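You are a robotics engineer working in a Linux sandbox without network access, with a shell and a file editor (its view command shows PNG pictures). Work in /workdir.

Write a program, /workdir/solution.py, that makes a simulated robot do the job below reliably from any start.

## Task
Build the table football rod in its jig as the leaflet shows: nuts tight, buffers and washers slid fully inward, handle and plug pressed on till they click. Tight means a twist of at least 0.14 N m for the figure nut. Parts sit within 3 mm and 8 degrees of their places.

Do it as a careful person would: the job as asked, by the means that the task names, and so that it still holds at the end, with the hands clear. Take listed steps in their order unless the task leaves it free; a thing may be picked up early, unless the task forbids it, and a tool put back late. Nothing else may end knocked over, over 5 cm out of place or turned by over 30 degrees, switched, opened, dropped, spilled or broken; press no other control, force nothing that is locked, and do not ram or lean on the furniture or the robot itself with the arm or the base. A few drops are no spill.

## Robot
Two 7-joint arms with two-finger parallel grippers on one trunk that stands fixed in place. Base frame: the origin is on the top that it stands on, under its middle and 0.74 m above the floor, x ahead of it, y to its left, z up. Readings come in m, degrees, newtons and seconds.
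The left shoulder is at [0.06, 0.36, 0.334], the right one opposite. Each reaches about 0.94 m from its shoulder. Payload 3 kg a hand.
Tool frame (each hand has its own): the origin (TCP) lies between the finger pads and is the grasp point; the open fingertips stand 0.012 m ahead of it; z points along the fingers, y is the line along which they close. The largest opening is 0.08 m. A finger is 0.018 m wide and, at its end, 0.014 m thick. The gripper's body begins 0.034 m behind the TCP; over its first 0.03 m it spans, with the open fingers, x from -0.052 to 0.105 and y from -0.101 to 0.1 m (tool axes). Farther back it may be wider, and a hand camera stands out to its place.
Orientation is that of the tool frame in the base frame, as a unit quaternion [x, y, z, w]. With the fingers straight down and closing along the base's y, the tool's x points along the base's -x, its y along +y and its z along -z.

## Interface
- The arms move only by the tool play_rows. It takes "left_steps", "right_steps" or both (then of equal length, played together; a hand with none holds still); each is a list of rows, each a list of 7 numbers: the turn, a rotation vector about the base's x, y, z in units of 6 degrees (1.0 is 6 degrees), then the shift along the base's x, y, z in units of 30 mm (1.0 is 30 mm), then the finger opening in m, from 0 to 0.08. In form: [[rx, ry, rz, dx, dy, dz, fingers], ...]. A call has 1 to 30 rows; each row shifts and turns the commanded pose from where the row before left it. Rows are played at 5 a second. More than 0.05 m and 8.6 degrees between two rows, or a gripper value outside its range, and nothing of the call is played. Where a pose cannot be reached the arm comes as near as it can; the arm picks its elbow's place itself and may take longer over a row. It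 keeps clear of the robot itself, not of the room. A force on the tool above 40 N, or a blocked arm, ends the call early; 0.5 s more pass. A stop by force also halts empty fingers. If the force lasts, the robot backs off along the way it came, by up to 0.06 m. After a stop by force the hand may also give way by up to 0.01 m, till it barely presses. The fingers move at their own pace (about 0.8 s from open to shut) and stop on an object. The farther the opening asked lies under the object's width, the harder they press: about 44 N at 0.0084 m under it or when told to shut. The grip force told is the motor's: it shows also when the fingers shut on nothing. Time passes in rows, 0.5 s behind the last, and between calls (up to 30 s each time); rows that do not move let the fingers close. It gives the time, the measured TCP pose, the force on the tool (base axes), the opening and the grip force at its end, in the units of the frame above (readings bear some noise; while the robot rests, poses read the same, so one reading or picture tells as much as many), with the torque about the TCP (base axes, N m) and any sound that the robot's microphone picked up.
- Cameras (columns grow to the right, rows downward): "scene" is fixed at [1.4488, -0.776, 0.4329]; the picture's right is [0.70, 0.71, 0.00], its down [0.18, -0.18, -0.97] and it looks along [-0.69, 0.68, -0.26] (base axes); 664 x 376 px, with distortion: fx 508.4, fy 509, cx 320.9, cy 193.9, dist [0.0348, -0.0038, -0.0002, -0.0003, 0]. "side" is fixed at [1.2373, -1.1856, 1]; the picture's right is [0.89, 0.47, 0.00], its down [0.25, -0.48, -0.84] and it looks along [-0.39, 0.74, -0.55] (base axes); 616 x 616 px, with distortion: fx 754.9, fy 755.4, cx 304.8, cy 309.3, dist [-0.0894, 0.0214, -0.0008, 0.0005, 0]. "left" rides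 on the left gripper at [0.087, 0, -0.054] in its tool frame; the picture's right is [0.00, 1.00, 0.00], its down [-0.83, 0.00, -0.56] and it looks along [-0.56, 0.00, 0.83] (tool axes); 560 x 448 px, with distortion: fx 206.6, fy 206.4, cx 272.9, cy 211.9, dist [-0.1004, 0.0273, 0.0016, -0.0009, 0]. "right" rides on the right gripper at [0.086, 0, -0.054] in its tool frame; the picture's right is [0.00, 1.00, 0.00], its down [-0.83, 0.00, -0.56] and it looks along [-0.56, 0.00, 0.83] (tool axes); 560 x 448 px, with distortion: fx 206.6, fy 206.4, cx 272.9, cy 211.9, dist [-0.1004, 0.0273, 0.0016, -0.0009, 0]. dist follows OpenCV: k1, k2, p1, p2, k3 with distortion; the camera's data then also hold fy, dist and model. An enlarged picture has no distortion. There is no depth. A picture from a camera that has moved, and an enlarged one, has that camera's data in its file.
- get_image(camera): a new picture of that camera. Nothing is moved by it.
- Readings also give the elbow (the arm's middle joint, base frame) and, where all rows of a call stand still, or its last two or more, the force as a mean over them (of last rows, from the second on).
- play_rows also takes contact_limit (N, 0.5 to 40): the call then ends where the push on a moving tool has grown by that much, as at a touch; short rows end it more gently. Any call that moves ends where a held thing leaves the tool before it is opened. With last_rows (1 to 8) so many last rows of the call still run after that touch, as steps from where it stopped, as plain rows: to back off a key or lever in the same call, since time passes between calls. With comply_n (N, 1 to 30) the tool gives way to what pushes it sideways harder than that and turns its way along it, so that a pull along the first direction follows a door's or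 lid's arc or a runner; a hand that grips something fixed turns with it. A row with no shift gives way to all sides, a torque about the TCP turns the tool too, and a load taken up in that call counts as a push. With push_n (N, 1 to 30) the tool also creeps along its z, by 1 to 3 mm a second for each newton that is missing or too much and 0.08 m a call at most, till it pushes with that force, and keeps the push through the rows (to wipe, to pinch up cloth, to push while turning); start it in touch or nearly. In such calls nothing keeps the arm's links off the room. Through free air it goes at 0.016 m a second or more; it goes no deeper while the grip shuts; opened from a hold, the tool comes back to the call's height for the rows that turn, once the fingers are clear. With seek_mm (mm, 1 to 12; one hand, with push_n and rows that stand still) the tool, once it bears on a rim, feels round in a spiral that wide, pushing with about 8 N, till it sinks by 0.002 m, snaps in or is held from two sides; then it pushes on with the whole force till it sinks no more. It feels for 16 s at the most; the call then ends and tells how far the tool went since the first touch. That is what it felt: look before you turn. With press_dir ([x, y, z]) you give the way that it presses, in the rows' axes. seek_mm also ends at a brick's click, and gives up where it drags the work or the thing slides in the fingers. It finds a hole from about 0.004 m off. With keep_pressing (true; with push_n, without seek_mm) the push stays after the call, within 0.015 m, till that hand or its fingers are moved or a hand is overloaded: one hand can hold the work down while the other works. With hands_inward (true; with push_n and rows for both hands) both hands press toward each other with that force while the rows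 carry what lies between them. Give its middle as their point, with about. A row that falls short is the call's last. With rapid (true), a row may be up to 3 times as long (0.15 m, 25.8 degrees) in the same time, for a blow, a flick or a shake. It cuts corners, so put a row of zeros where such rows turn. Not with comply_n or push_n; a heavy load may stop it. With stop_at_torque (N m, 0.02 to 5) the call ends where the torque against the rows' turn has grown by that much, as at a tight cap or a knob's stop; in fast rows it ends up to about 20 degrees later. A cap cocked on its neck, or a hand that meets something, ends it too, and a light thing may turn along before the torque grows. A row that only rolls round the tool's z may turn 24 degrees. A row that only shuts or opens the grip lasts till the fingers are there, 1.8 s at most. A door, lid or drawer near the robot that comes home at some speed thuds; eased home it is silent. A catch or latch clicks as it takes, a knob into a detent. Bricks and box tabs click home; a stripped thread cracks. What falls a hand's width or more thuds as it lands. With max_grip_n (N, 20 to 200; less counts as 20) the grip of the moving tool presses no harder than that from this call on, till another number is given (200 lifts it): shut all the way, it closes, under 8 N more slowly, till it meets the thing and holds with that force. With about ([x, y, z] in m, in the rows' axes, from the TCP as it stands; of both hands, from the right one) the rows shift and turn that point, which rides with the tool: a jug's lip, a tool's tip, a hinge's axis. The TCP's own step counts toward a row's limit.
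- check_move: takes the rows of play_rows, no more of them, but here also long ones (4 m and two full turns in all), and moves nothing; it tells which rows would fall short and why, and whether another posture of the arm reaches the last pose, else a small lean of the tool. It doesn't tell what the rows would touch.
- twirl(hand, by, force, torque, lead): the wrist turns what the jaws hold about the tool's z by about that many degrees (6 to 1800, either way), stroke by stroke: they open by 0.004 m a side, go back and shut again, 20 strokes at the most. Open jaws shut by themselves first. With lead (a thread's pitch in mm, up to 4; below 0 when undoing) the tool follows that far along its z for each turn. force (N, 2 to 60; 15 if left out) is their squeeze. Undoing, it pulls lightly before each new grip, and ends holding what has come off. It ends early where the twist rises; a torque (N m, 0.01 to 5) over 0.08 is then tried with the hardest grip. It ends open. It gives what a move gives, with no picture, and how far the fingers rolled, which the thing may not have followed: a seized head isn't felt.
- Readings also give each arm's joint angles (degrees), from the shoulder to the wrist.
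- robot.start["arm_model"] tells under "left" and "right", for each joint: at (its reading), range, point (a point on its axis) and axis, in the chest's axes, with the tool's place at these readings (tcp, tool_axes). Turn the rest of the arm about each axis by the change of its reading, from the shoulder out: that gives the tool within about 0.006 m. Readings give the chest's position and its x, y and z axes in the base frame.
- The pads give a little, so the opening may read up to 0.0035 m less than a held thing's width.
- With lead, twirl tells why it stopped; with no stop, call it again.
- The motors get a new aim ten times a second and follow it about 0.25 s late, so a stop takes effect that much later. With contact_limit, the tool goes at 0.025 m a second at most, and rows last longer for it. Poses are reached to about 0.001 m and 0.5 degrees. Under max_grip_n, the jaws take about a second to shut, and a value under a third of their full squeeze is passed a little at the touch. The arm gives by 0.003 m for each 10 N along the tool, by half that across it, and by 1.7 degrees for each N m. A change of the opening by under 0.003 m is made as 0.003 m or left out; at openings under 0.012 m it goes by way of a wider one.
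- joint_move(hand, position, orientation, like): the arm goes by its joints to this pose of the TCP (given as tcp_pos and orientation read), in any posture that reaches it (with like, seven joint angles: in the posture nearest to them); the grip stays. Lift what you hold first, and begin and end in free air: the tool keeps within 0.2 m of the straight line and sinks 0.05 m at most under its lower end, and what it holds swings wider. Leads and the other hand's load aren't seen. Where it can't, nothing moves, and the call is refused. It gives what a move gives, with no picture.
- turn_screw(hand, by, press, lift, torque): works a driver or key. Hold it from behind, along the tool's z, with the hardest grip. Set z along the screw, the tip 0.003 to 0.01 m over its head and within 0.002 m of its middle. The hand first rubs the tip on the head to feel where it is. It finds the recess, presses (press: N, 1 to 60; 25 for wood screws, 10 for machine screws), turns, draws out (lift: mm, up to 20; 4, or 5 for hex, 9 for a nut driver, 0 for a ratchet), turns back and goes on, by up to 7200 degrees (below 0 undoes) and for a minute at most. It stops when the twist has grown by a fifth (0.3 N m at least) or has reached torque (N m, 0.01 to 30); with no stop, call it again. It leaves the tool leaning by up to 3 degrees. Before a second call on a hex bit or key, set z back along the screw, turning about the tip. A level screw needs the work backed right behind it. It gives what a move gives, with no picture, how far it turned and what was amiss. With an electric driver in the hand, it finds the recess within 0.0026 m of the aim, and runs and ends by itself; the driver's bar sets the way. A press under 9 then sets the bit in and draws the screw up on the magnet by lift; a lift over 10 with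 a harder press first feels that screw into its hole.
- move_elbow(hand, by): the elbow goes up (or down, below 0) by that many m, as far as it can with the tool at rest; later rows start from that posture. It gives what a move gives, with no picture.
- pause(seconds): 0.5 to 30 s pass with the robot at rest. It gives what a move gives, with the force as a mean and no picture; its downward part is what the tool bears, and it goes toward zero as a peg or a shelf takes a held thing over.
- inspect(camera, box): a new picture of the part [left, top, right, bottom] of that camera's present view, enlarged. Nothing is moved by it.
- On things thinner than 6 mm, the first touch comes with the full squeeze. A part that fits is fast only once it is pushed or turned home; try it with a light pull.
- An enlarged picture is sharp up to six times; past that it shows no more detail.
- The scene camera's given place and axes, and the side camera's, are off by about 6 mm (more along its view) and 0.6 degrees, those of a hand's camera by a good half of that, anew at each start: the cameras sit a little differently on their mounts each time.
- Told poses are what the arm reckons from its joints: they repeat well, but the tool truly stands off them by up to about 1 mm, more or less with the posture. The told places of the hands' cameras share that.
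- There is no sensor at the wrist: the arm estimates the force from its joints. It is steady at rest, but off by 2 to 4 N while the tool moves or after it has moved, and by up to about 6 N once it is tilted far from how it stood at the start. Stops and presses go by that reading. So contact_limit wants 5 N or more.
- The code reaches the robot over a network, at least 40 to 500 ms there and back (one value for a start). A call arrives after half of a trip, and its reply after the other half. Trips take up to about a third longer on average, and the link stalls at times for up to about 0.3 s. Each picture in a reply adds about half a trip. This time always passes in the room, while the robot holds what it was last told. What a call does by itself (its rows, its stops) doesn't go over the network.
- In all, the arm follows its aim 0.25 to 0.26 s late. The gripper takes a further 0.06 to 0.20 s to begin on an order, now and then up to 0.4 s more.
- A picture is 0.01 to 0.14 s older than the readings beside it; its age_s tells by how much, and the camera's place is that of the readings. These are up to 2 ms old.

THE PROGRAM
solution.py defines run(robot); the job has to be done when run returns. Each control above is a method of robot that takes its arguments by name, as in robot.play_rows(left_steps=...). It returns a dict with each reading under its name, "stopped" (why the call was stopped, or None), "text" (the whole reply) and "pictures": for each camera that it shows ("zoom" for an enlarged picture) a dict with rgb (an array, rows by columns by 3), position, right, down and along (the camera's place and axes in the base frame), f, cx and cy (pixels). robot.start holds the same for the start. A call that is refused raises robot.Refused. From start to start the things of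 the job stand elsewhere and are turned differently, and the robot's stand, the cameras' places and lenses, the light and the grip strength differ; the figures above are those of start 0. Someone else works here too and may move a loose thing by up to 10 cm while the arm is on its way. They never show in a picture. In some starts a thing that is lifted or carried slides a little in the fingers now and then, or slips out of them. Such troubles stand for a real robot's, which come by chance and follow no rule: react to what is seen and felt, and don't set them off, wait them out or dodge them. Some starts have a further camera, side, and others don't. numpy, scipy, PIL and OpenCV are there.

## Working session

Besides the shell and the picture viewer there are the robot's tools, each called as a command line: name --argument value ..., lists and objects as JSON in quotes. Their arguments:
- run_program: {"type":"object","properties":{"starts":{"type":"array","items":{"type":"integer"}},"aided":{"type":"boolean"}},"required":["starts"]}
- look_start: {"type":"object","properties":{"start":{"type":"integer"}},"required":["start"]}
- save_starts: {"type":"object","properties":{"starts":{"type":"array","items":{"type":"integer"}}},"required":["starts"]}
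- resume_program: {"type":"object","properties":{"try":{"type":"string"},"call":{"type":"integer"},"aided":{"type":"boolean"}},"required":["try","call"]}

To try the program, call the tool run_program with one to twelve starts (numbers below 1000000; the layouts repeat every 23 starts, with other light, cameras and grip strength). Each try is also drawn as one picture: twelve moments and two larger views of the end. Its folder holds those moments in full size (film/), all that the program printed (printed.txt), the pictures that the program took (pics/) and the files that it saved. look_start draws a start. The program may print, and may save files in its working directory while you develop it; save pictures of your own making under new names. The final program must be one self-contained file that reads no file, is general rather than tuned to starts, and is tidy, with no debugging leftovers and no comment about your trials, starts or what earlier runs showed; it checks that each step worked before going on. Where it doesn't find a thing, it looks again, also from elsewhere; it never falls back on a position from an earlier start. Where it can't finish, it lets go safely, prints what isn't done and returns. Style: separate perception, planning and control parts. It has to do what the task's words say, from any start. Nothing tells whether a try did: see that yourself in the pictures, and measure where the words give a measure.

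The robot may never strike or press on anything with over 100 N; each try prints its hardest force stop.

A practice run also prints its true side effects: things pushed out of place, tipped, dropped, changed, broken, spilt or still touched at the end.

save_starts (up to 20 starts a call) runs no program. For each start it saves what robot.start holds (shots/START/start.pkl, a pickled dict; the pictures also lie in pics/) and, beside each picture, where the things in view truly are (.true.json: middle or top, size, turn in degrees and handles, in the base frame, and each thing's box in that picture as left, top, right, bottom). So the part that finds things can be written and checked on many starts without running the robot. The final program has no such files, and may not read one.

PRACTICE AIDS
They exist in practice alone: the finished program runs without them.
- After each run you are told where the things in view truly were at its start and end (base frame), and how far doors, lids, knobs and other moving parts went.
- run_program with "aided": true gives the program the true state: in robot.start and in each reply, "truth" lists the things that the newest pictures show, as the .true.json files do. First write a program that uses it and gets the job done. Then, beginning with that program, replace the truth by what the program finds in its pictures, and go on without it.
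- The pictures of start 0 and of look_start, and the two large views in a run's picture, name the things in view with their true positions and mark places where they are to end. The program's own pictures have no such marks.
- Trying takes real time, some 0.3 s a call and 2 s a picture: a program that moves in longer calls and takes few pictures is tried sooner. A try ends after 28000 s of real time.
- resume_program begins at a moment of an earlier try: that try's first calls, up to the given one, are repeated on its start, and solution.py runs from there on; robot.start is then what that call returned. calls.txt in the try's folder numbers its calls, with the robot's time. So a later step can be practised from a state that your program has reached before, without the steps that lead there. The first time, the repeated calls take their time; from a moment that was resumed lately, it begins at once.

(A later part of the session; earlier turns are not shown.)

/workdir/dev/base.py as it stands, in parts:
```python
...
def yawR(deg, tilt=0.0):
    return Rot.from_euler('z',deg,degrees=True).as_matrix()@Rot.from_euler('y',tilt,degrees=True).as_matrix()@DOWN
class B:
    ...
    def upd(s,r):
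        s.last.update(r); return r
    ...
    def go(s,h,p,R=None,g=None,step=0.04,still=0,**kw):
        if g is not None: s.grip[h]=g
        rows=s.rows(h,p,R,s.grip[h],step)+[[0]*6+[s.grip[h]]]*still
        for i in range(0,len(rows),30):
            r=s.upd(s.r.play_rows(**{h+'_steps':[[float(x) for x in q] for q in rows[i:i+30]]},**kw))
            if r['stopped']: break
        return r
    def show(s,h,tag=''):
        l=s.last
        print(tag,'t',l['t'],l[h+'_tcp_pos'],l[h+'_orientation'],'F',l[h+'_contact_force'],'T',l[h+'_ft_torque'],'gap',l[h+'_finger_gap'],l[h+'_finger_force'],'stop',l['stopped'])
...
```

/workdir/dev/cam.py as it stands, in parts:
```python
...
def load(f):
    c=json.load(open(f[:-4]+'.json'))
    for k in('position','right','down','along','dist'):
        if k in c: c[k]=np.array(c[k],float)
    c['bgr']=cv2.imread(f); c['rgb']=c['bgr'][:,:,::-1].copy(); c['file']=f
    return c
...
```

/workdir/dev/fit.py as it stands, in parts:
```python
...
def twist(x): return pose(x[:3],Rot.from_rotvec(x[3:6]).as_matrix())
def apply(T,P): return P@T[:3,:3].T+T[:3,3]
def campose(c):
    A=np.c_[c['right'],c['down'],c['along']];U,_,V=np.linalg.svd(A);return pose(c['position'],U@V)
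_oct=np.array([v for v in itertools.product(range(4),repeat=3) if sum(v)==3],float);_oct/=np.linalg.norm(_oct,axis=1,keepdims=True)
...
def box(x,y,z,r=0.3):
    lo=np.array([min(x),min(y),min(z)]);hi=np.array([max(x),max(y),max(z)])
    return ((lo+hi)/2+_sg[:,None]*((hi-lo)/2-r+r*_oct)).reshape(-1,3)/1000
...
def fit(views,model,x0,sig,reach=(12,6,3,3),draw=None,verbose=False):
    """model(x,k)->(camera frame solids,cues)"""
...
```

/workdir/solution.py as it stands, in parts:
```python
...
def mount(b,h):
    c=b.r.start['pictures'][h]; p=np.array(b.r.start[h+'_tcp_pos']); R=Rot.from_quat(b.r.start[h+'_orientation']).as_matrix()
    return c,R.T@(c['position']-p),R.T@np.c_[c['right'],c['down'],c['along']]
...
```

View /workdir/m.png

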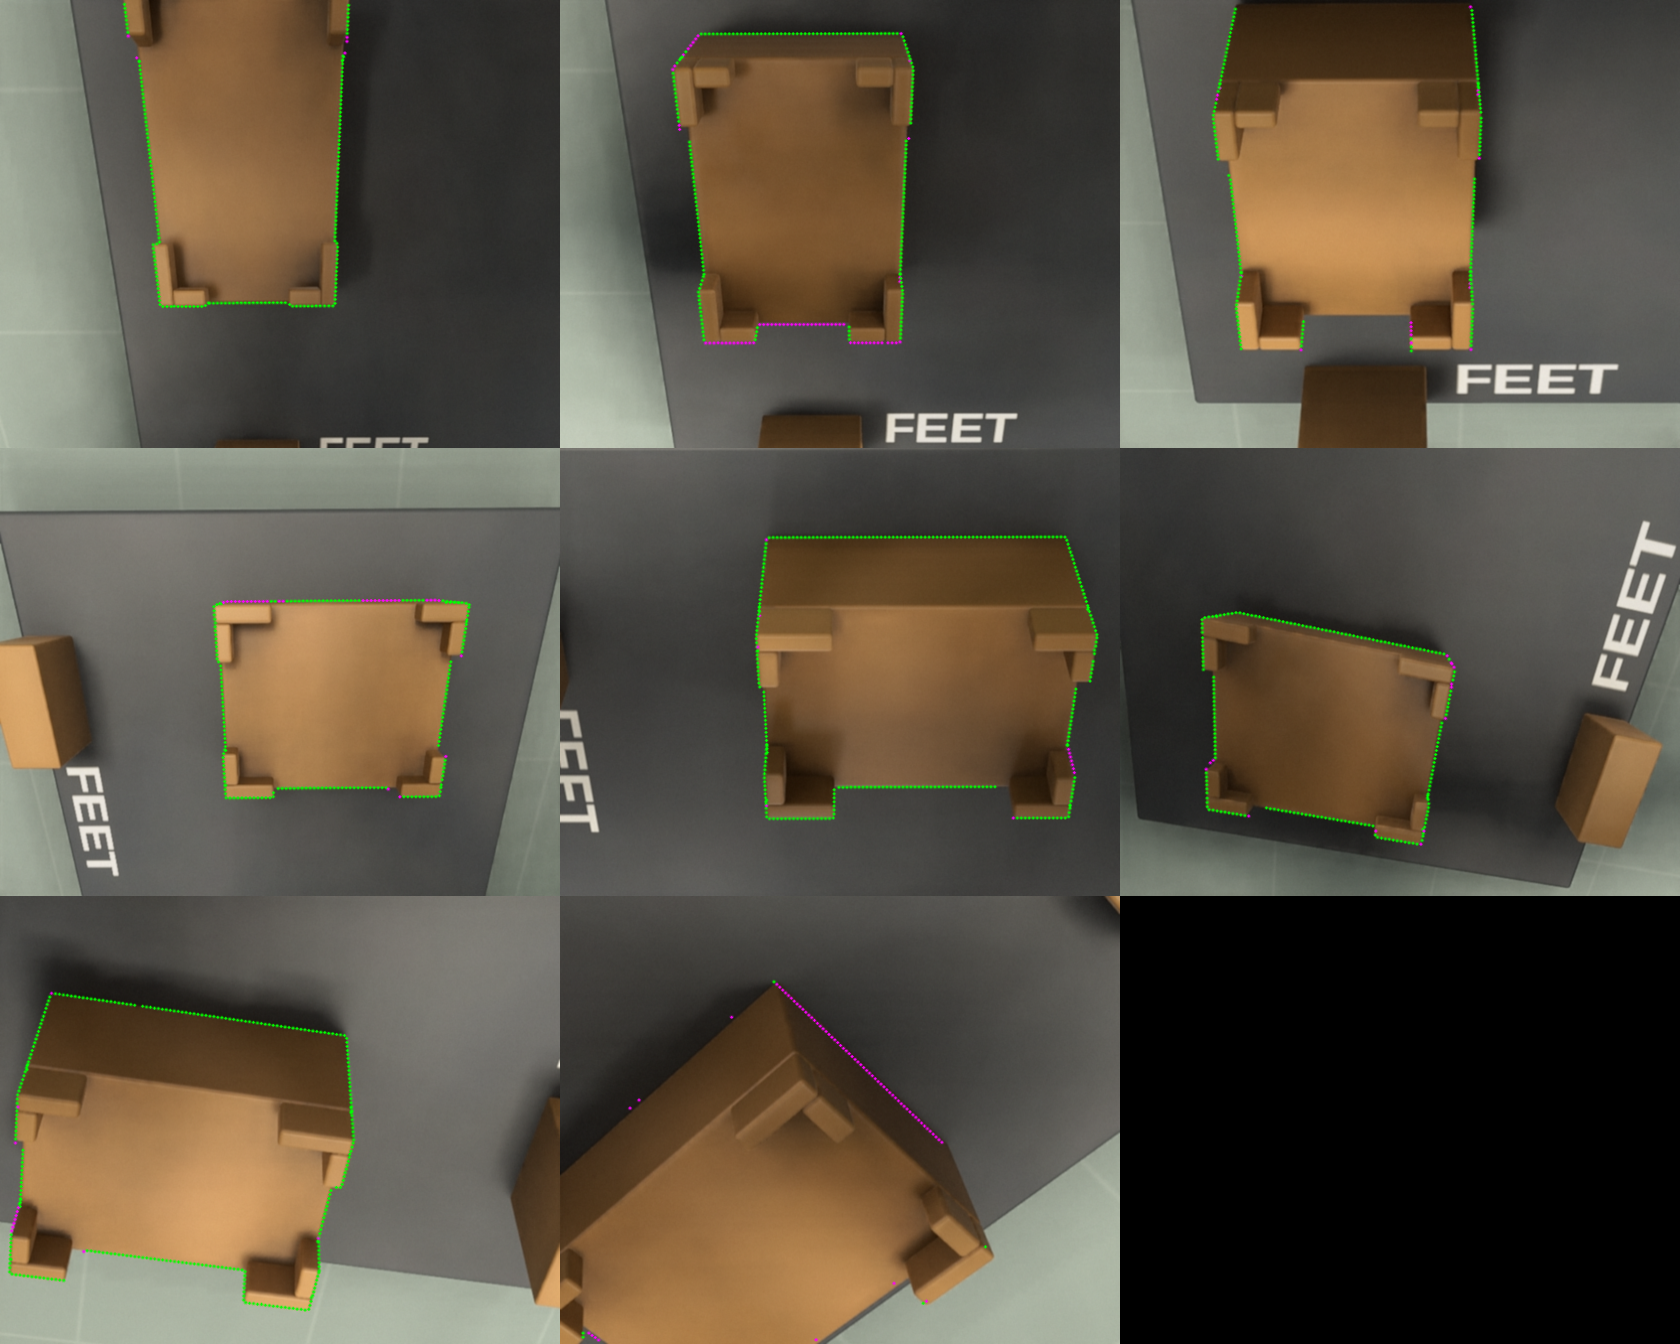

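```bash
cd /workdir; python3 - <<'E'
import sys;sys.path.insert(0,'dev')
from fit import *
D=glob.glob('runs/006*')[0]
for f in sorted(glob.glob(D+'/pics/0[0-3]*.json')):
    c=json.load(open(f)); print(f[-14:],c['position'],c['along'],c['right'],c['f'],c['cx'],c['cy'],c['age_s'])
E
cat > dev/e3.py <<'E'
import pickle
def run(robot):
    b=B(robot); h='right'
    def rep(tag):
        b.show(h,tag); c=robot.get_image(camera=h)['pictures'][h]; print('    cam',c['position'],c['right'],c['along'])
    b.go(h,[0.5,-0.15,0.12],yawR(0)); b.show(h,'go')
    for i in range(3):
        b.upd(robot.pause(seconds=0.5)); rep('pause')
    b.upd(robot.play_rows(right_steps=[[0,0,0,0,0,0,0.08]])); rep('zero row')
    for d in (0.0002,0.0002,0.0002,0.0005,-0.0005,-0.0005,0.001,-0.001):
        b.upd(robot.play_rows(right_steps=[[0,0,0,d/0.03,0,0,0.08]])); b.show(h,f'dx {d}')
    for d in (0.1,0.1,0.1,0.3,-0.3,-0.3,):
        b.upd(robot.play_rows(right_steps=[[0,0,d/6,0,0,0,0.08]])); rep(f'rz {d}')
    for d in (0.1,0.1,0.3,-0.3,-0.3,):
        b.upd(robot.play_rows(right_steps=[[d/6,0,0,0,0,0,0.08]])); rep(f'rx {d}')
    b.go(h,[0.6,-0.25,0.12],yawR(60)); b.show(h,'go')
    for i in range(3):
        b.upd(robot.pause(seconds=0.5)); rep('pause')
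    for i in range(3):
        b.go(h,[0.6,-0.25,0.12],yawR(60)); rep('again')
E
cat dev/base.py dev/e3.py > solution.py
```

```text
/000_left.json [0.5381, 0.3134, 0.3678] [0.561, -0.0015, -0.8278] [0.0004, 1.0, -0.0016] 206.6 272.9 211.9 0.043
000_right.json [0.5602, -0.1649, 0.3565] [0.561, 0.0, -0.8278] [-0.0002, 1.0, -0.0] 206.6 272.9 211.9 0.036
000_scene.json [1.4488, -0.776, 0.4329] [-0.6866, 0.6805, -0.2558] [0.7039, 0.7103, 0.0] 508.4 320.9 193.9 0.063
/000_side.json [1.2373, -1.1856, 1.0] [-0.3891, 0.7406, -0.5478] [0.8853, 0.465, 0.0] 754.9 304.8 309.3 0.053
003_right.json [0.4692, -0.1493, 0.1729] [0.5614, -0.0003, -0.8275] [-0.0001, 1.0, -0.0003] 206.6 272.9 211.9 0.046
/004_zoom.json [0.4692, -0.1493, 0.1729] [0.5614, -0.0003, -0.8275] [-0.0001, 1.0, -0.0004] 523.5 282.8 593.5 0.031
007_right.json [0.4046, -0.1494, 0.1732] [0.5595, -0.0048, -0.8289] [0.001, 1.0, -0.0052] 206.6 272.9 211.9 0.027
/008_zoom.json [0.4047, -0.1494, 0.1731] [0.5594, -0.0049, -0.8289] [0.001, 1.0, -0.0053] 781.9 277.0 380.0 0.022
010_right.json [0.33, -0.1493, 0.1726] [0.5628, -0.005, -0.8266] [0.0031, 1.0, -0.0039] 206.6 272.9 211.9 0.028
/011_zoom.json [0.33, -0.1492, 0.1725] [0.5628, -0.0049, -0.8266] [0.003, 1.0, -0.0039] 1172.9 276.2 14.2 0.022
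014_right.json [0.4697, -0.1739, 0.1732] [-0.004, 0.5623, -0.8269] [-1.0, 0.0024, 0.0065] 206.6 272.9 211.9 0.031
/015_zoom.json [0.4697, -0.1739, 0.1731] [-0.004, 0.5623, -0.827] [-1.0, 0.0024, 0.0066] 554.1 280.3 512.2 0.036
018_right.json [0.4693, -0.2652, 0.173] [0.0013, 0.5596, -0.8288] [-1.0, 0.0007, -0.0011] 206.6 272.9 211.9 0.022
/019_zoom.json [0.4693, -0.2652, 0.173] [0.0014, 0.5597, -0.8287] [-1.0, 0.0008, -0.0012] 1097.0 279.2 130.4 0.04
022_right.json [0.4647, -0.1266, 0.1732] [0.104, -0.5531, -0.8266] [0.9846, 0.1751, 0.0067] 206.6 272.9 211.9 0.042
/023_zoom.json [0.4647, -0.1266, 0.1732] [0.104, -0.5531, -0.8266] [0.9846, 0.1751, 0.0067] 565.2 290.9 522.0 0.027
025_right.json [0.4492, -0.0348, 0.173] [0.0912, -0.5539, -0.8276] [0.9852, 0.1714, -0.0062] 206.6 272.9 211.9 0.022
/026_zoom.json [0.4492, -0.0349, 0.173] [0.0911, -0.5539, -0.8276] [0.9852, 0.1713, -0.0062] 1118.9 284.7 123.2 0.04
029_right.json [0.5112, -0.071, 0.1727] [-0.4104, -0.3929, -0.823] [0.6936, -0.7203, -0.002] 206.6 272.9 211.9 0.029
/030_zoom.json [0.5112, -0.071, 0.1727] [-0.4105, -0.3931, -0.8228] [0.6938, -0.7202, -0.002] 1243.5 47.7 299.9 0.024
032_right.json [0.5112, -0.071, 0.1727] [-0.4105, -0.3932, -0.8228] [0.6938, -0.7202, -0.002] 206.6 272.9 211.9 0.022
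/033_zoom.json [0.5112, -0.071, 0.1727] [-0.4105, -0.3932, -0.8228] [0.6938, -0.7202, -0.002] 530.8 -285.0 525.3 0.05
035_right.json [0.5112, -0.071, 0.1727] [-0.4105, -0.3932, -0.8228] [0.6938, -0.7202, -0.002] 206.6 272.9 211.9 0.038
/036_zoom.json [0.5112, -0.071, 0.1727] [-0.4105, -0.3932, -0.8228] [0.6938, -0.7202, -0.0019] 530.8 -285.0 525.3 0.023
039_right.json [0.6187, -0.2246, 0.1531] [0.557, -0.0001, -0.8305] [0.0053, 1.0, 0.0033] 206.6 272.9 211.9 0.032
```

run_program --starts '[0]'

```text
start 0: the program ran to its end; ended at 48 s after 52 calls; force stops 0; side effects: none; picture: runs/007_start0/film.png
truly, at the start (base frame, m): figure back middle [0.62, -0.225, 0.028], turned 90.0 degrees; figure front middle [0.644, 0.301, 0.016], turned -94.0 degrees; figure back middle [0.62, -0.155, 0.028], turned 90.0 degrees; figure front middle [0.609, 0.199, 0.016], turned -155.0 degrees; figure back middle [0.62, -0.085, 0.028], turned 90.0 degrees; figure front middle [0.434, 0.351, 0.016], turned -113.0 degrees; football rod middle [0.361, 0.065, 0.035], turned 180.0 degrees; rod buffer middle [0.651, -0.315, 0.022], turned 180.0 degrees; rod washer middle [0.578, -0.315, 0.022], turned 0.0 degrees; rod buffer middle [0.581, 0.445, 0.022], turned 180.0 degrees; rod washer middle [0.578, 0.375, 0.022], turned 0.0 degrees; figure nut middle [0.66, 0.01, 0.014], turned 90.0 degrees; figure nut middle [0.66, 0.06, 0.014], turned 90.0 degrees; figure nut middle [0.66, 0.11, 0.014], turned 90.0 degrees; rod handle middle [0.651, 0.43, 0.025], turned 180.0 degrees; handle plug middle [0.596, 0.081, 0.022], turned -124.0 degrees
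truly, at the end (base frame, m): figure back middle [0.62, -0.225, 0.028], turned 90.0 degrees; figure front middle [0.644, 0.301, 0.016], turned -94.0 degrees; figure back middle [0.62, -0.155, 0.028], turned 90.0 degrees; figure front middle [0.609, 0.199, 0.016], turned -155.0 degrees; figure back middle [0.62, -0.085, 0.028], turned 90.0 degrees; figure front middle [0.434, 0.351, 0.016], turned -113.0 degrees; football rod middle [0.361, 0.065, 0.035], turned 180.0 degrees; rod buffer middle [0.651, -0.315, 0.022], turned 180.0 degrees; rod washer middle [0.578, -0.315, 0.022], turned 0.0 degrees; rod buffer middle [0.581, 0.445, 0.022], turned 180.0 degrees; rod washer middle [0.578, 0.375, 0.022], turned 0.0 degrees; figure nut middle [0.66, 0.01, 0.014], turned 90.0 degrees; figure nut middle [0.66, 0.06, 0.014], turned 90.0 degrees; figure nut middle [0.66, 0.11, 0.014], turned 90.0 degrees; rod handle middle [0.651, 0.43, 0.025], turned 180.0 degrees; handle plug middle [0.596, 0.081, 0.022], turned -124.0 degrees
9] [0.0, 1.0, 0.0, 0.0] F [-1.4, 1.3, -1.1] T [-0.08, -0.18, 0.09] gap 0.08 0.1 stop None
    cam [ 0.4127 -0.1497  0.1728] [ 2.e-04  1.e+00 -3.e-04] [ 5.610e-01 -4.000e-04 -8.278e-01]
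rx 0.1 t 29.6 [0.5005, -0.15, 0.1199] [0.0, 1.0, 0.0, 0.0] F [-1.4, 1.4, -1.2] T [-0.08, -0.2, 0.08] gap 0.08 0.0 stop None
    cam [ 0.4127 -0.1496  0.1728] [ 1.e-04  1.e+00 -3.e-04] [ 5.610e-01 -3.000e-04 -8.278e-01]
rx 0.3 t 31.1 [0.5005, -0.15, 0.1199] [0.0, 1.0, 0.0, 0.0] F [-1.3, 1.5, -1.1] T [-0.11, -0.16, 0.08] gap 0.08 0.0 stop None
    cam [ 0.4127 -0.1496  0.1728] [ 1.e-04  1.e+00 -3.e-04] [ 5.610e-01 -3.000e-04 -8.278e-01]
rx -0.3 t 32.8 [0.5005, -0.15, 0.1199] [0.0, 1.0, 0.0, 0.0] F [-1.5, 1.4, -1.2] T [-0.08, -0.2, 0.08] gap 0.08 0.0 stop None
    cam [ 0.4127 -0.1496  0.1728] [ 1.e-04  1.e+00 -3.e-04] [ 5.610e-01 -3.000e-04 -8.278e-01]
rx -0.3 t 34.4 [0.5005, -0.15, 0.1199] [0.0, 1.0, 0.0, 0.0] F [-1.2, 1.4, -1.0] T [-0.07, -0.17, 0.07] gap 0.08 0.0 stop None
    cam [ 0.4127 -0.1497  0.1728] [ 1.e-04  1.e+00 -3.e-04] [ 5.610e-01 -3.000e-04 -8.278e-01]
go t 37.5 [0.599, -0.2504, 0.1197] [-0.501, 0.866, -0.001, 0.001] F [0.1, 0.4, -0.4] T [-0.28, 0.02, 0.0] gap 0.08 0.1 stop None
pause t 38.9 [0.5991, -0.2502, 0.1201] [-0.5, 0.866, -0.002, 0.001] F [0.2, 1.1, -0.5] T [-0.31, 0.02, 0.05] gap 0.08 0.0 stop None
    cam [ 0.5545 -0.3245  0.173 ] [-0.8656  0.5007 -0.0052] [ 0.285   0.484  -0.8274]
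pause t 40.8 [0.5991, -0.2502, 0.1201] [-0.5, 0.866, -0.002, 0.001] F [0.3, 1.1, -0.4] T [-0.3, 0.04, 0.04] gap 0.08 0.1 stop None
    cam [ 0.5545 -0.3245  0.173 ] [-0.8656  0.5007 -0.0052] [ 0.285   0.484  -0.8274]
pause t 42.6 [0.5991, -0.2502, 0.1201] [-0.5, 0.866, -0.002, 0.001] F [0.2, 1.0, -0.4] T [-0.29, 0.02, 0.05] gap 0.08 0.0 stop None
    cam [ 0.5545 -0.3245  0.173 ] [-0.8656  0.5007 -0.0052] [ 0.285   0.484  -0.8274]
again t 44.2 [0.6011, -0.2505, 0.1204] [-0.5, 0.866, 0.002, 0.001] F [0.4, 1.2, -1.2] T [-0.24, 0.07, -0.03] gap 0.08 0.0 stop None
    cam [ 0.5566 -0.3247  0.173 ] [-0.8656  0.5007  0.0033] [ 0.2798  0.4892 -0.8261]
again t 45.8 [0.5992, -0.2496, 0.1197] [-0.5, 0.866, -0.003, -0.002] F [-0.9, 0.8, 0.3] T [-0.09, -0.08, -0.04] gap 0.08 0.1 stop None
    cam [ 0.555  -0.324   0.1732] [-0.8655  0.501  -0.0013] [ 0.28    0.4817 -0.8304]
again t 47.4 [0.6, -0.2506, 0.12] [-0.5, 0.866, 0.002, 0.001] F [-0.1, 1.1, -1.4] T [-0.16, -0.02, 0.08] gap 0.08 0.0 stop None
    cam [ 0.5559 -0.3244  0.1726] [-0.8658  0.5004  0.0034] [ 0.2792  0.4887 -0.8266]
```

```bash
cd /workdir; cat runs/007*/printed.txt | cut -c1-120
```

```text
go t 1.9 [0.5, -0.15, 0.1197] [0.0, 1.0, 0.0, 0.001] F [-0.4, 1.8, -0.9] T [-0.18, -0.13, 0.07] gap 0.08 0.2 stop None
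pause t 3.2 [0.5004, -0.1501, 0.1201] [0.0, 1.0, 0.0, 0.0] F [-0.5, 1.7, -1.0] T [-0.17, -0.14, 0.06] gap 0.08 0.0 stop 
    cam [ 0.4128 -0.1495  0.1732] [ 5.e-04  1.e+00 -3.e-04] [ 5.613e-01 -6.000e-04 -8.276e-01]
pause t 5.1 [0.5003, -0.15, 0.12] [0.0, 1.0, 0.0, 0.0] F [-0.3, 1.7, -1.0] T [-0.18, -0.12, 0.08] gap 0.08 0.0 stop None
    cam [ 0.4128 -0.1495  0.1732] [ 5.e-04  1.e+00 -3.e-04] [ 5.612e-01 -6.000e-04 -8.276e-01]
pause t 7.0 [0.5003, -0.1501, 0.12] [0.0, 1.0, 0.0, 0.0] F [-0.4, 1.6, -1.0] T [-0.17, -0.13, 0.07] gap 0.08 0.0 stop No
    cam [ 0.4128 -0.1495  0.1732] [ 5.e-04  1.e+00 -3.e-04] [ 5.613e-01 -6.000e-04 -8.276e-01]
zero row t 8.6 [0.5004, -0.1501, 0.12] [0.0, 1.0, 0.0, 0.0] F [-0.5, 1.8, -1.0] T [-0.22, -0.14, 0.06] gap 0.08 0.0 stop
    cam [ 0.4128 -0.1495  0.1732] [ 5.e-04  1.e+00 -3.e-04] [ 5.613e-01 -6.000e-04 -8.276e-01]
dx 0.0002 t 10.2 [0.5004, -0.1501, 0.12] [0.0, 1.0, 0.0, 0.0] F [-0.4, 1.7, -1.1] T [-0.18, -0.12, 0.08] gap 0.08 0.1 st
dx 0.0002 t 11.2 [0.5004, -0.1501, 0.12] [0.0, 1.0, 0.0, 0.0] F [-0.4, 1.6, -1.0] T [-0.19, -0.12, 0.08] gap 0.08 0.0 st
dx 0.0002 t 12.3 [0.5004, -0.1501, 0.12] [0.0, 1.0, 0.0, 0.0] F [-0.3, 1.8, -1.1] T [-0.18, -0.12, 0.07] gap 0.08 0.0 st
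dx 0.0005 t 13.3 [0.5013, -0.1506, 0.1199] [0.0, 1.0, 0.0, 0.0] F [-0.3, 1.5, -1.0] T [-0.15, -0.1, 0.08] gap 0.08 0.1 s
dx -0.0005 t 14.3 [0.5004, -0.15, 0.1199] [0.0, 1.0, 0.0, 0.0] F [0.0, 2.2, -1.5] T [-0.23, -0.11, 0.05] gap 0.08 0.1 st
dx -0.0005 t 15.4 [0.5004, -0.15, 0.12] [0.0, 1.0, 0.0, 0.0] F [0.1, 2.1, -1.5] T [-0.22, -0.13, 0.05] gap 0.08 0.0 stop
dx 0.001 t 16.4 [0.5012, -0.151, 0.1201] [0.0, 1.0, 0.0, 0.0] F [-0.1, 1.9, -1.4] T [-0.18, -0.05, 0.04] gap 0.08 0.0 st
dx -0.001 t 17.5 [0.5005, -0.15, 0.1199] [0.0, 1.0, 0.0, 0.0] F [-0.3, 1.2, -1.3] T [-0.11, -0.07, 0.09] gap 0.08 0.1 st
rz 0.1 t 18.5 [0.5005, -0.1501, 0.1199] [0.0, 1.0, 0.0, 0.0] F [-0.3, 1.3, -1.3] T [-0.12, -0.1, 0.09] gap 0.08 0.0 stop
    cam [ 0.4127 -0.1495  0.173 ] [ 5.e-04  1.e+00 -4.e-04] [ 5.612e-01 -6.000e-04 -8.277e-01]
rz 0.1 t 20.1 [0.5005, -0.15, 0.1199] [0.0, 1.0, 0.0, 0.0] F [-0.2, 1.4, -1.3] T [-0.13, -0.07, 0.09] gap 0.08 0.1 stop 
    cam [ 0.4127 -0.1495  0.173 ] [ 5.e-04  1.e+00 -3.e-04] [ 5.613e-01 -6.000e-04 -8.276e-01]
rz 0.1 t 21.7 [0.5005, -0.1501, 0.1199] [0.0, 1.0, 0.0, 0.0] F [-0.3, 1.3, -1.3] T [-0.1, -0.08, 0.11] gap 0.08 0.1 stop
    cam [ 0.4127 -0.1495  0.173 ] [ 4.e-04  1.e+00 -3.e-04] [ 5.613e-01 -5.000e-04 -8.276e-01]
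rz 0.3 t 23.3 [0.5005, -0.15, 0.1199] [-0.005, 1.0, 0.0, 0.0] F [-0.4, 1.1, -0.7] T [-0.1, -0.08, 0.07] gap 0.08 0.1 sto
    cam [ 0.4127 -0.1502  0.1728] [-8.7e-03  1.0e+00 -6.0e-04] [ 0.5609  0.0043 -0.8279]
rz -0.3 t 24.8 [0.5005, -0.15, 0.1199] [-0.004, 1.0, 0.0, 0.0] F [-0.3, 1.0, -0.7] T [-0.07, -0.09, 0.07] gap 0.08 0.1 s
    cam [ 0.4127 -0.1502  0.1728] [-8.7e-03  1.0e+00 -5.0e-04] [ 0.5609  0.0044 -0.8278]
rz -0.3 t 26.4 [0.5005, -0.15, 0.1199] [0.0, 1.0, 0.0, 0.0] F [-1.3, 1.4, -1.1] T [-0.08, -0.17, 0.07] gap 0.08 0.2 stop
    cam [ 0.4127 -0.1496  0.1728] [ 1.e-04  1.e+00 -3.e-04] [ 5.610e-01 -3.000e-04 -8.278e-01]
rx 0.1 t 28.0 [0.5005, -0.15, 0.1199] [0.0, 1.0, 0.0, 0.0] F [-1.4, 1.3, -1.1] T [-0.08, -0.18, 0.09] gap 0.08 0.1 stop 
    cam [ 0.4127 -0.1497  0.1728] [ 2.e-04  1.e+00 -3.e-04] [ 5.610e-01 -4.000e-04 -8.278e-01]
rx 0.1 t 29.6 [0.5005, -0.15, 0.1199] [0.0, 1.0, 0.0, 0.0] F [-1.4, 1.4, -1.2] T [-0.08, -0.2, 0.08] gap 0.08 0.0 stop N
    cam [ 0.4127 -0.1496  0.1728] [ 1.e-04  1.e+00 -3.e-04] [ 5.610e-01 -3.000e-04 -8.278e-01]
rx 0.3 t 31.1 [0.5005, -0.15, 0.1199] [0.0, 1.0, 0.0, 0.0] F [-1.3, 1.5, -1.1] T [-0.11, -0.16, 0.08] gap 0.08 0.0 stop 
    cam [ 0.4127 -0.1496  0.1728] [ 1.e-04  1.e+00 -3.e-04] [ 5.610e-01 -3.000e-04 -8.278e-01]
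rx -0.3 t 32.8 [0.5005, -0.15, 0.1199] [0.0, 1.0, 0.0, 0.0] F [-1.5, 1.4, -1.2] T [-0.08, -0.2, 0.08] gap 0.08 0.0 stop 
    cam [ 0.4127 -0.1496  0.1728] [ 1.e-04  1.e+00 -3.e-04] [ 5.610e-01 -3.000e-04 -8.278e-01]
rx -0.3 t 34.4 [0.5005, -0.15, 0.1199] [0.0, 1.0, 0.0, 0.0] F [-1.2, 1.4, -1.0] T [-0.07, -0.17, 0.07] gap 0.08 0.0 stop
    cam [ 0.4127 -0.1497  0.1728] [ 1.e-04  1.e+00 -3.e-04] [ 5.610e-01 -3.000e-04 -8.278e-01]
go t 37.5 [0.599, -0.2504, 0.1197] [-0.501, 0.866, -0.001, 0.001] F [0.1, 0.4, -0.4] T [-0.28, 0.02, 0.0] gap 0.08 0.1 s
pause t 38.9 [0.5991, -0.2502, 0.1201] [-0.5, 0.866, -0.002, 0.001] F [0.2, 1.1, -0.5] T [-0.31, 0.02, 0.05] gap 0.08 0.
    cam [ 0.5545 -0.3245  0.173 ] [-0.8656  0.5007 -0.0052] [ 0.285   0.484  -0.8274]
pause t 40.8 [0.5991, -0.2502, 0.1201] [-0.5, 0.866, -0.002, 0.001] F [0.3, 1.1, -0.4] T [-0.3, 0.04, 0.04] gap 0.08 0.1
    cam [ 0.5545 -0.3245  0.173 ] [-0.8656  0.5007 -0.0052] [ 0.285   0.484  -0.8274]
pause t 42.6 [0.5991, -0.2502, 0.1201] [-0.5, 0.866, -0.002, 0.001] F [0.2, 1.0, -0.4] T [-0.29, 0.02, 0.05] gap 0.08 0.
    cam [ 0.5545 -0.3245  0.173 ] [-0.8656  0.5007 -0.0052] [ 0.285   0.484  -0.8274]
again t 44.2 [0.6011, -0.2505, 0.1204] [-0.5, 0.866, 0.002, 0.001] F [0.4, 1.2, -1.2] T [-0.24, 0.07, -0.03] gap 0.08 0.
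    cam [ 0.5566 -0.3247  0.173 ] [-0.8656  0.5007  0.0033] [ 0.2798  0.4892 -0.8261]
again t 45.8 [0.5992, -0.2496, 0.1197] [-0.5, 0.866, -0.003, -0.002] F [-0.9, 0.8, 0.3] T [-0.09, -0.08, -0.04] gap 0.08
    cam [ 0.555  -0.324   0.1732] [-0.8655  0.501  -0.0013] [ 0.28    0.4817 -0.8304]
again t 47.4 [0.6, -0.2506, 0.12] [-0.5, 0.866, 0.002, 0.001] F [-0.1, 1.1, -1.4] T [-0.16, -0.02, 0.08] gap 0.08 0.0 st
    cam [ 0.5559 -0.3244  0.1726] [-0.8658  0.5004  0.0034] [ 0.2792  0.4887 -0.8266]
```

```bash
cd /workdir; cat > dev/b3.py <<'E'
import sys;sys.path.insert(0,'dev')
from fit import *
np.set_printoptions(suppress=True,precision=3,linewidth=200)
D=glob.glob('runs/006*')[0]
def nest(d):
    L,W,H,Ht,a,b,th=d
    S=[box((-L,L),(-W,W),(-H,0))]
    for sx in(-1,1):
        for sy in(-1,1):
            S+=[box((sx*L,sx*(L-a)),(sy*W,sy*(W-th)),(-1,Ht)),box((sx*L,sx*(L-th)),(sy*(W-th),sy*(W-b)),(-1,Ht))]
    return S
for ks,p0,m0,out in(((4,8,11,15,19,23,26,30),[.4543,-.1541,.038],[.0032,-.0032,.0007,-.0029,-.004,0],'m.png'),((84,88,91,96),[.4563,.154,.038],[0]*6,'m2.png')):
    V=[load(D+f'/pics/{k:03d}_zoom.png') for k in ks];n=len(V)
    def model(x,k):
        T=np.linalg.inv(pose(x[19+3*k:22+3*k])@campose(V[k])@twist(x[:6]))@twist(x[6:12]);S=nest(x[12:19]);return [apply(T,s) for s in S],['wood']*len(S)
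    x=np.array(m0+p0+[0,0,0]+[24.5,18.5,20,7,11,9.5,3]+[0]*3*n)
    x,s=fit(V,model,x,[.003]*3+[.005]*3+[.005]*3+[.002,.002,.02]+[.01]*7+[.002]*3*n,reach=(60,40,20,10,5),verbose=True)
    x[19:]=0*x[19:] if 0 else x[19:]
    import fit as F
    x0=x.copy()
    def model2(y,k): return model(y,k)
    # second pass with tight per-view prior, started from first solution
    off=x[19:].copy()
    def m3(y,k):
        z=y.copy(); return model(z,k)
    xs=x.copy(); xs[19:]=0
    x,s=fit(V,model,xs,[.01]*3+[.01]*3+[.005]*3+[.002,.002,.02]+[.5]*7+[.0002]*3*n,reach=(12,8,5,3,3),draw=out,verbose=True)
    print(x[:3]*1e3,np.degrees(x[3:6]),x[6:9]*1e3,np.degrees(x[9:12]),x[12:19]);print(x[19:].reshape(-1,3)*1e3)
    np.save(out[:-4]+'_mount.npy',x[:6])
E
time python3 dev/b3.py
cat > dev/base.py <<'E'
import numpy as np, cv2, time
from scipy.spatial.transform import Rotation as Rot
np.set_printoptions(suppress=True,precision=2,linewidth=200)
DOWN=np.array([[-1.,0,0],[0,1,0],[0,0,-1]])
def yawR(deg, tilt=0.0):
    return Rot.from_euler('z',deg,degrees=True).as_matrix()@Rot.from_euler('y',tilt,degrees=True).as_matrix()@DOWN
def rv(w): return Rot.from_rotvec(w,degrees=True).as_matrix()
class B:
    def __init__(s,robot):
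        s.r=robot; s.last=dict(robot.start); s.grip={h:s.last[h+'_finger_gap'] for h in('left','right')}
        s.cmd={h:s.pose(h) for h in('left','right')}
    def upd(s,r):
        s.last.update(r); return r
    def pose(s,h):
        return np.array(s.last[h+'_tcp_pos']),Rot.from_quat(s.last[h+'_orientation']).as_matrix()
    def rows(s,h,p,R,g,step=0.04,ang=8):
        p0,R0=s.cmd[h]
        if R is None: R=R0
        d=np.array(p)-p0; w=Rot.from_matrix(R@R0.T).as_rotvec(degrees=True)
        n=int(max(1,np.ceil(np.linalg.norm(d)/step),np.ceil(np.linalg.norm(w)/ang)))
        s.cmd[h]=(np.array(p,float),R)
        return [[*(w/n/6),*(d/n/0.03),g] for i in range(n)]
    def play(s,h,rows,**kw):
        for i in range(0,len(rows),30):
            r=s.upd(s.r.play_rows(**{h+'_steps':[[float(x) for x in q] for q in rows[i:i+30]]},**kw))
            if r['stopped']: s.cmd[h]=s.pose(h); break
        return r
    def go(s,h,p,R=None,g=None,step=0.04,still=0,**kw):
        if g is not None: s.grip[h]=g
        return s.play(h,s.rows(h,p,R,s.grip[h],step)+[[0]*6+[s.grip[h]]]*still,**kw)
    def err(s,h):
        p,R=s.pose(h);return np.r_[(p-s.cmd[h][0])*1e3,Rot.from_matrix(R@s.cmd[h][1].T).as_rotvec(degrees=True)]
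    def show(s,h,tag=''):
        l=s.last
        print(tag,'t',l['t'],l[h+'_tcp_pos'],'err',s.err(h),'F',l[h+'_contact_force'],'T',l[h+'_ft_torque'],'gap',l[h+'_finger_gap'],l[h+'_finger_force'],'stop',l['stopped'])
E
cat > dev/e4.py <<'E'
def run(robot):
    b=B(robot); h='right'; g=np.random.default_rng(0)
    b.go('left',[0.5,0.5,0.3])
    for i in range(10):
        p=np.array([g.uniform(.45,.62),g.uniform(-.3,0),0.14]);R=yawR([0,0,90,-45,0,-80,0,90,0,0][i])
        b.go(h,p,R); e0=b.err(h); b.upd(robot.pause(seconds=0.8)); e1=b.err(h); q0=np.array(b.last[h+'_joint angles'])
        rows=b.rows(h,p+[.004,.004,.004],rv([2,1.5,2.5])@R,.08)+[[0]*6+[.08]]
        b.play(h,rows); q1=np.array(b.last[h+'_joint angles'])
        b.go(h,p,R,still=4); e2=b.err(h)
        b.go(h,p-[0,0,.015],R,step=.003,still=4); e3=b.err(h)
        print(e0,e1,'\n   wig',e2,'dq',q1-q0,'\n   down',e3)
E
cat dev/base.py dev/e4.py > solution.py
```

```text
rms/med [(196, 0.09), (267, 0.33), (252, 0.25), (216, 0.4), (312, 0.36), (221, 0.15), (311, 0.28), (220, 0.09)]
rms/med [(194, 0.15), (265, 0.27), (310, 0.2), (216, 0.3), (310, 0.19), (211, 0.14), (305, 0.26), (219, 0.18)]
[ 3.074 -3.813  2.081] [-0.083 -0.192  0.015] [ 454.373 -154.26    36.538] [0.021 0.065 0.081] [24.441 18.446 19.702  7.042 10.877  9.604  2.891]
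[[ 0.022 -0.028 -0.045]
 [-0.038 -0.062  0.089]
 [ 0.271  0.064  0.277]
 [-0.086 -0.155  0.046]
 [-0.144 -0.145 -0.032]
 [ 0.186 -0.066 -0.01 ]
 [ 0.086  0.032 -0.168]
 [-0.298  0.36  -0.156]]
rms/med [(198, 0.09), (313, 0.31), (324, 0.33), (92, 0.73)]
rms/med [(21, 1.81), (53, 0.21), (107, 0.1), (61, 0.38)]
[5.432 3.918 8.424] [-0.227  0.048  0.035] [461.634 151.439  44.644] [-0.021  0.009  0.305] [24.613 17.673 19.865  6.872 11.095  9.486  3.011]
[[ 0.022 -0.006  0.002]
 [-0.083 -0.016 -0.082]
 [ 0.021  0.04   0.057]
 [ 0.036 -0.019  0.022]]
real	0m3.137s
user	0m4.862s
sys	0m0.104s
```

run_program --starts '[0]'

```text
start 0: the program ran to its end; ended at 105 s after 51 calls; force stops 0; side effects: none; picture: runs/008_start0/film.png
truly, at the start (base frame, m): figure back middle [0.62, -0.225, 0.028], turned 90.0 degrees; figure front middle [0.644, 0.301, 0.016], turned -94.0 degrees; figure back middle [0.62, -0.155, 0.028], turned 90.0 degrees; figure front middle [0.609, 0.199, 0.016], turned -155.0 degrees; figure back middle [0.62, -0.085, 0.028], turned 90.0 degrees; figure front middle [0.434, 0.351, 0.016], turned -113.0 degrees; football rod middle [0.361, 0.065, 0.035], turned 180.0 degrees; rod buffer middle [0.651, -0.315, 0.022], turned 180.0 degrees; rod washer middle [0.578, -0.315, 0.022], turned 0.0 degrees; rod buffer middle [0.581, 0.445, 0.022], turned 180.0 degrees; rod washer middle [0.578, 0.375, 0.022], turned 0.0 degrees; figure nut middle [0.66, 0.01, 0.014], turned 90.0 degrees; figure nut middle [0.66, 0.06, 0.014], turned 90.0 degrees; figure nut middle [0.66, 0.11, 0.014], turned 90.0 degrees; rod handle middle [0.651, 0.43, 0.025], turned 180.0 degrees; handle plug middle [0.596, 0.081, 0.022], turned -124.0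 degrees
truly, at the end (base frame, m): figure back middle [0.62, -0.225, 0.028], turned 90.0 degrees; figure front middle [0.644, 0.301, 0.016], turned -94.0 degrees; figure back middle [0.62, -0.155, 0.028], turned 90.0 degrees; figure front middle [0.609, 0.199, 0.016], turned -155.0 degrees; figure back middle [0.62, -0.085, 0.028], turned 90.0 degrees; figure front middle [0.434, 0.351, 0.016], turned -113.0 degrees; football rod middle [0.361, 0.065, 0.035], turned 180.0 degrees; rod buffer middle [0.651, -0.315, 0.022], turned 180.0 degrees; rod washer middle [0.578, -0.315, 0.022], turned 0.0 degrees; rod buffer middle [0.581, 0.445, 0.022], turned 180.0 degrees; rod washer middle [0.578, 0.375, 0.022], turned 0.0 degrees; figure nut middle [0.66, 0.01, 0.014], turned 90.0 degrees; figure nut middle [0.66, 0.06, 0.014], turned 90.0 degrees; figure nut middle [0.66, 0.11, 0.014], turned 90.0 degrees; rod handle middle [0.651, 0.43, 0.025], turned 180.0 degrees; handle plug middle [0.596, 0.081, 0.022], turned -124.0 degrees
[ 0.32 -0.74 -0.3   0.11  0.    0.  ] [-0.08 -0.74  0.    0.    0.    0.  ] 
   wig [-0.38 -0.54  0.7  -0.11 -0.23  0.  ] dq [-1.4  0.4  1.4 -1.8  3.2  2.6 -5.3] 
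   down [-0.08 -0.24  0.1  -0.11 -0.23  0.  ]
[-0.17 -0.46  0.7   0.   -0.46 -0.11] [ 0.13 -0.26  0.5  -0.11 -0.23  0.  ] 
   wig [ 0.13 -0.46  0.3   0.   -0.11 -0.11] dq [ 0.5  0.4 -0.3 -1.9  4.5  3.1 -6. ] 
   down [-0.27 -0.56 -0.2   0.   -0.11 -0.11]
[-0.46 -0.23  0.6  -0.24  0.24  0.08] [-0.56 -0.33  1.2  -0.08  0.24 -0.16] 
   wig [-0.26 -0.33  1.4   0.16 -0.32 -0.08] dq [-1.9  0.5  1.8 -1.1  2.1  0.4 -4.7] 
   down [-0.26 -0.53  0.7   0.16 -0.32 -0.08]
[-0.83  0.25  1.7   0.26  0.02 -0.28] [-0.73  0.25  1.4   0.26  0.02 -0.03] 
   wig [-1.03  0.15  1.7   0.27 -0.24 -0.03] dq [-1.8  0.3  1.6 -1.3  2.9  1.3 -4.9] 
   down [-1.13  0.05  1.5  -0.17  0.19 -0.03]
[-1.12  0.38  1.4  -0.11  0.34  0.11] [-1.22  0.38  1.4   0.    0.34 -0.11] 
   wig [-1.12  0.28  1.9   0.23 -0.23 -0.11] dq [-2.   0.4  1.7 -1.1  2.5  0.4 -5.2] 
   down [-1.42  0.38  1.7   0.23 -0.23 -0.11]
[-1.2  -0.42  1.9   0.16  0.01 -0.02] [-1.3   0.68  1.2  -0.16 -0.01  0.14] 
   wig [-1.5   0.98  1.6  -0.01  0.16 -0.02] dq [-1.6  0.5  1.4 -2.1  2.7  3.1 -4.5] 
   down [-1.3   0.68  1.7  -0.01  0.16 -0.02]
[-1.26 -0.08  2.5  -0.11  0.34  0.23] [-1.26 -0.08  2.4  -0.11  0.34 -0.11] 
   wig [-1.16 -0.08  1.8   0.11  0.    0.23] dq [-1.4  0.5  1.4 -1.8  2.7  2.6 -4.8] 
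   down [-1.76  0.32  1.5   0.11  0.    0.23]
[-1.34  0.9   3.   -0.16 -0.32  0.4 ] [-1.54  0.8   2.7  -0.16 -0.32  0.08] 
   wig [-1.74  0.4   2.9  -0.08 -0.24  0.16] dq [-1.6  0.6  1.6 -1.8  3.8  2.4 -5.4] 
   down [-1.34  0.7   2.5  -0.08 -0.24  0.16]
[-1.24  0.06  3.1  -0.11  0.34 -0.11] [-1.24  0.26  3.2  -0.11  0.23  0.23] 
   wig [-1.44  0.26  3.6   0.   -0.11  0.  ] dq [-1.9  0.4  1.7 -1.4  2.9  1.3 -4.9] 
   down [-1.24  0.36  3.2   0.   -0.11  0.  ]
[-1.65  0.09  2.8   0.   -0.34  0.  ] [-1.15  0.09  2.7   0.   -0.11  0.  ] 
   wig [-1.25  0.29  2.8   0.34  0.23 -0.11] dq [-1.1  0.4  1.  -1.9  4.3  2.5 -6.2] 
   down [-1.35 -0.01  3.3   0.34  0.11 -0.11]
```

```bash
cd /workdir; cat > dev/e5.py <<'E'
def run(robot):
    b=B(robot); h='right'
    b.go('left',[0.5,0.5,0.3])
    A=np.array([.47,-.15,.14]);Bp=np.array([.62,-.25,.16])
    print('plain')
    for i in range(5):
        b.go(h,A,yawR(0),still=4); e=b.err(h); b.go(h,Bp,yawR(0),still=4); print(e,b.err(h))
    print('no still')
    for i in range(4):
        b.go(h,A,yawR(0)); e=b.err(h); b.go(h,Bp,yawR(0)); print(e,b.err(h))
    print('pause')
    for i in range(4):
        b.go(h,A,yawR(0)); b.upd(robot.pause(seconds=.8)); e=b.err(h); b.go(h,Bp,yawR(0));b.upd(robot.pause(seconds=.8)); print(e,b.err(h))
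    print('yaw')
    for i in range(4):
        b.go(h,A,yawR(0),still=4); e=b.err(h); b.go(h,Bp,yawR(90),still=4); print(e,b.err(h))
    print('updown')
    for i in range(5):
        b.go(h,A,yawR(0),still=4,step=.02); e=b.err(h); b.go(h,A+[0,0,.015],yawR(0),still=4,step=.003); print(e,b.err(h))
    print('closed loop in one call')
    for i in range(4):
        rows=b.rows(h,Bp,yawR(0),.08)+b.rows(h,A,yawR(0),.08)+[[0]*6+[.08]]*4
        b.play(h,rows); print(b.err(h),b.last[h+'_joint angles'])
E
cat dev/base.py dev/e5.py > solution.py
```

```text
(no output)
```

run_program --starts '[0]'

```text
start 0: the program ran to its end; ended at 145 s after 57 calls; force stops 0; side effects: none; picture: runs/009_start0/film.png
truly, at the start (base frame, m): figure back middle [0.62, -0.225, 0.028], turned 90.0 degrees; figure front middle [0.644, 0.301, 0.016], turned -94.0 degrees; figure back middle [0.62, -0.155, 0.028], turned 90.0 degrees; figure front middle [0.609, 0.199, 0.016], turned -155.0 degrees; figure back middle [0.62, -0.085, 0.028], turned 90.0 degrees; figure front middle [0.434, 0.351, 0.016], turned -113.0 degrees; football rod middle [0.361, 0.065, 0.035], turned 180.0 degrees; rod buffer middle [0.651, -0.315, 0.022], turned 180.0 degrees; rod washer middle [0.578, -0.315, 0.022], turned 0.0 degrees; rod buffer middle [0.581, 0.445, 0.022], turned 180.0 degrees; rod washer middle [0.578, 0.375, 0.022], turned 0.0 degrees; figure nut middle [0.66, 0.01, 0.014], turned 90.0 degrees; figure nut middle [0.66, 0.06, 0.014], turned 90.0 degrees; figure nut middle [0.66, 0.11, 0.014], turned 90.0 degrees; rod handle middle [0.651, 0.43, 0.025], turned 180.0 degrees; handle plug middle [0.596, 0.081, 0.022], turned -124.0 degrees
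truly, at the end (base frame, m): figure back middle [0.62, -0.225, 0.028], turned 90.0 degrees; figure front middle [0.644, 0.301, 0.016], turned -94.0 degrees; figure back middle [0.62, -0.155, 0.028], turned 90.0 degrees; figure front middle [0.609, 0.199, 0.016], turned -155.0 degrees; figure back middle [0.62, -0.085, 0.028], turned 90.0 degrees; figure front middle [0.434, 0.351, 0.016], turned -113.0 degrees; football rod middle [0.361, 0.065, 0.035], turned 180.0 degrees; rod buffer middle [0.651, -0.315, 0.022], turned 180.0 degrees; rod washer middle [0.578, -0.315, 0.022], turned 0.0 degrees; rod buffer middle [0.581, 0.445, 0.022], turned 180.0 degrees; rod washer middle [0.578, 0.375, 0.022], turned 0.0 degrees; figure nut middle [0.66, 0.01, 0.014], turned 90.0 degrees; figure nut middle [0.66, 0.06, 0.014], turned 90.0 degrees; figure nut middle [0.66, 0.11, 0.014], turned 90.0 degrees; rod handle middle [0.651, 0.43, 0.025], turned 180.0 degrees; handle plug middle [0.596, 0.081, 0.022], turned -124.0 degrees
plain
[-0.5  0.2  0.   0.   0.   0. ] [-0.2   0.1  -0.7   0.11  0.    0.11]
[-0.1 -0.6  0.   0.   0.   0. ] [-0.2   0.   -0.5   0.11  0.    0.11]
[ 0.1 -0.5 -0.6  0.   0.   0. ] [-0.3   0.2   0.    0.11  0.    0.11]
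[-0.2  0.1 -0.3  0.   0.   0. ] [-0.2  -0.3  -0.5   0.11  0.    0.11]
[ 0.2  0.2 -0.2  0.   0.   0. ] [-0.7  -0.1   0.    0.11  0.    0.11]
no still
[-1.1  -0.1  -0.6   0.    0.    0.11] [ 0.4  -0.5  -0.6   0.11  0.11  0.11]
[-0.9   0.3  -0.4   0.    0.    0.11] [-0.3  -0.2  -0.5   0.11  0.11  0.11]
[-0.9   0.   -0.5   0.   -0.11  0.  ] [ 0.   -0.3  -0.6   0.11  0.11  0.11]
[-0.4  -0.1  -0.7   0.    0.    0.11] [-0.2  -0.4  -0.2   0.11  0.23  0.11]
pause
[-0.3  -0.2  -0.4   0.    0.    0.11] [-0.3   0.    0.2   0.11  0.    0.11]
[-0.4 -0.6 -0.5  0.   0.   0. ] [-0.2   0.5  -0.5   0.11  0.    0.  ]
[-0.3 -0.3 -0.7  0.   0.   0. ] [ 0.1   0.   -0.3   0.11  0.    0.11]
[-0.5  0.1 -0.4  0.   0.   0. ] [-0.3  -0.2  -0.4   0.11  0.    0.11]
yaw
[-0.4  -0.2   0.4   0.    0.    0.11] [ 0.2   0.2  -0.2   0.08 -0.08  0.  ]
[-0.2  -0.3  -0.6   0.   -0.23  0.11] [ 0.1   0.2   0.3   0.    0.16 -0.16]
[ 0.1  -0.1  -0.2  -0.11 -0.23  0.23] [-0.1   0.2   0.5  -0.08  0.24  0.  ]
[-0.1   0.3  -0.4   0.11 -0.11  0.11] [ 0.2  -0.2   0.4   0.    0.   -0.16]
updown
[-0.3   0.5  -0.2  -0.11 -0.23  0.  ] [-0.2   0.3   0.1  -0.11 -0.23  0.  ]
[-0.3   0.7   0.   -0.11 -0.11  0.  ] [-0.2   0.2  -0.6  -0.11 -0.11  0.  ]
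[-0.3   0.   -0.3  -0.11 -0.11  0.  ] [-0.4   0.3  -0.6  -0.11 -0.11  0.  ]
[-0.3   0.4  -0.1  -0.11 -0.11  0.  ] [-0.5   0.3  -0.4  -0.11 -0.11  0.  ]
[-0.1   0.5  -0.6  -0.11 -0.11  0.  ] [ 0.    0.2  -0.7  -0.11 -0.11  0.  ]
closed loop in one call
[-0.5  -0.4   0.   -0.11 -0.11  0.  ] [20.0, 5.4, 6.9, 145.2, -1.7, 29.4, 28.4]
[-0.1   0.   -0.6  -0.11 -0.11  0.  ] [19.9, 5.5, 7.1, 145.2, -1.7, 29.4, 28.4]
[-0.4   0.   -0.2  -0.11 -0.11  0.  ] [22.3, 5.4, 4.7, 145.2, -1.2, 29.4, 28.1]
[-0.2   0.3  -0.3  -0.11 -0.11  0.  ] [22.0, 5.5, 5.0, 145.2, -1.3, 29.4, 28.2]
```

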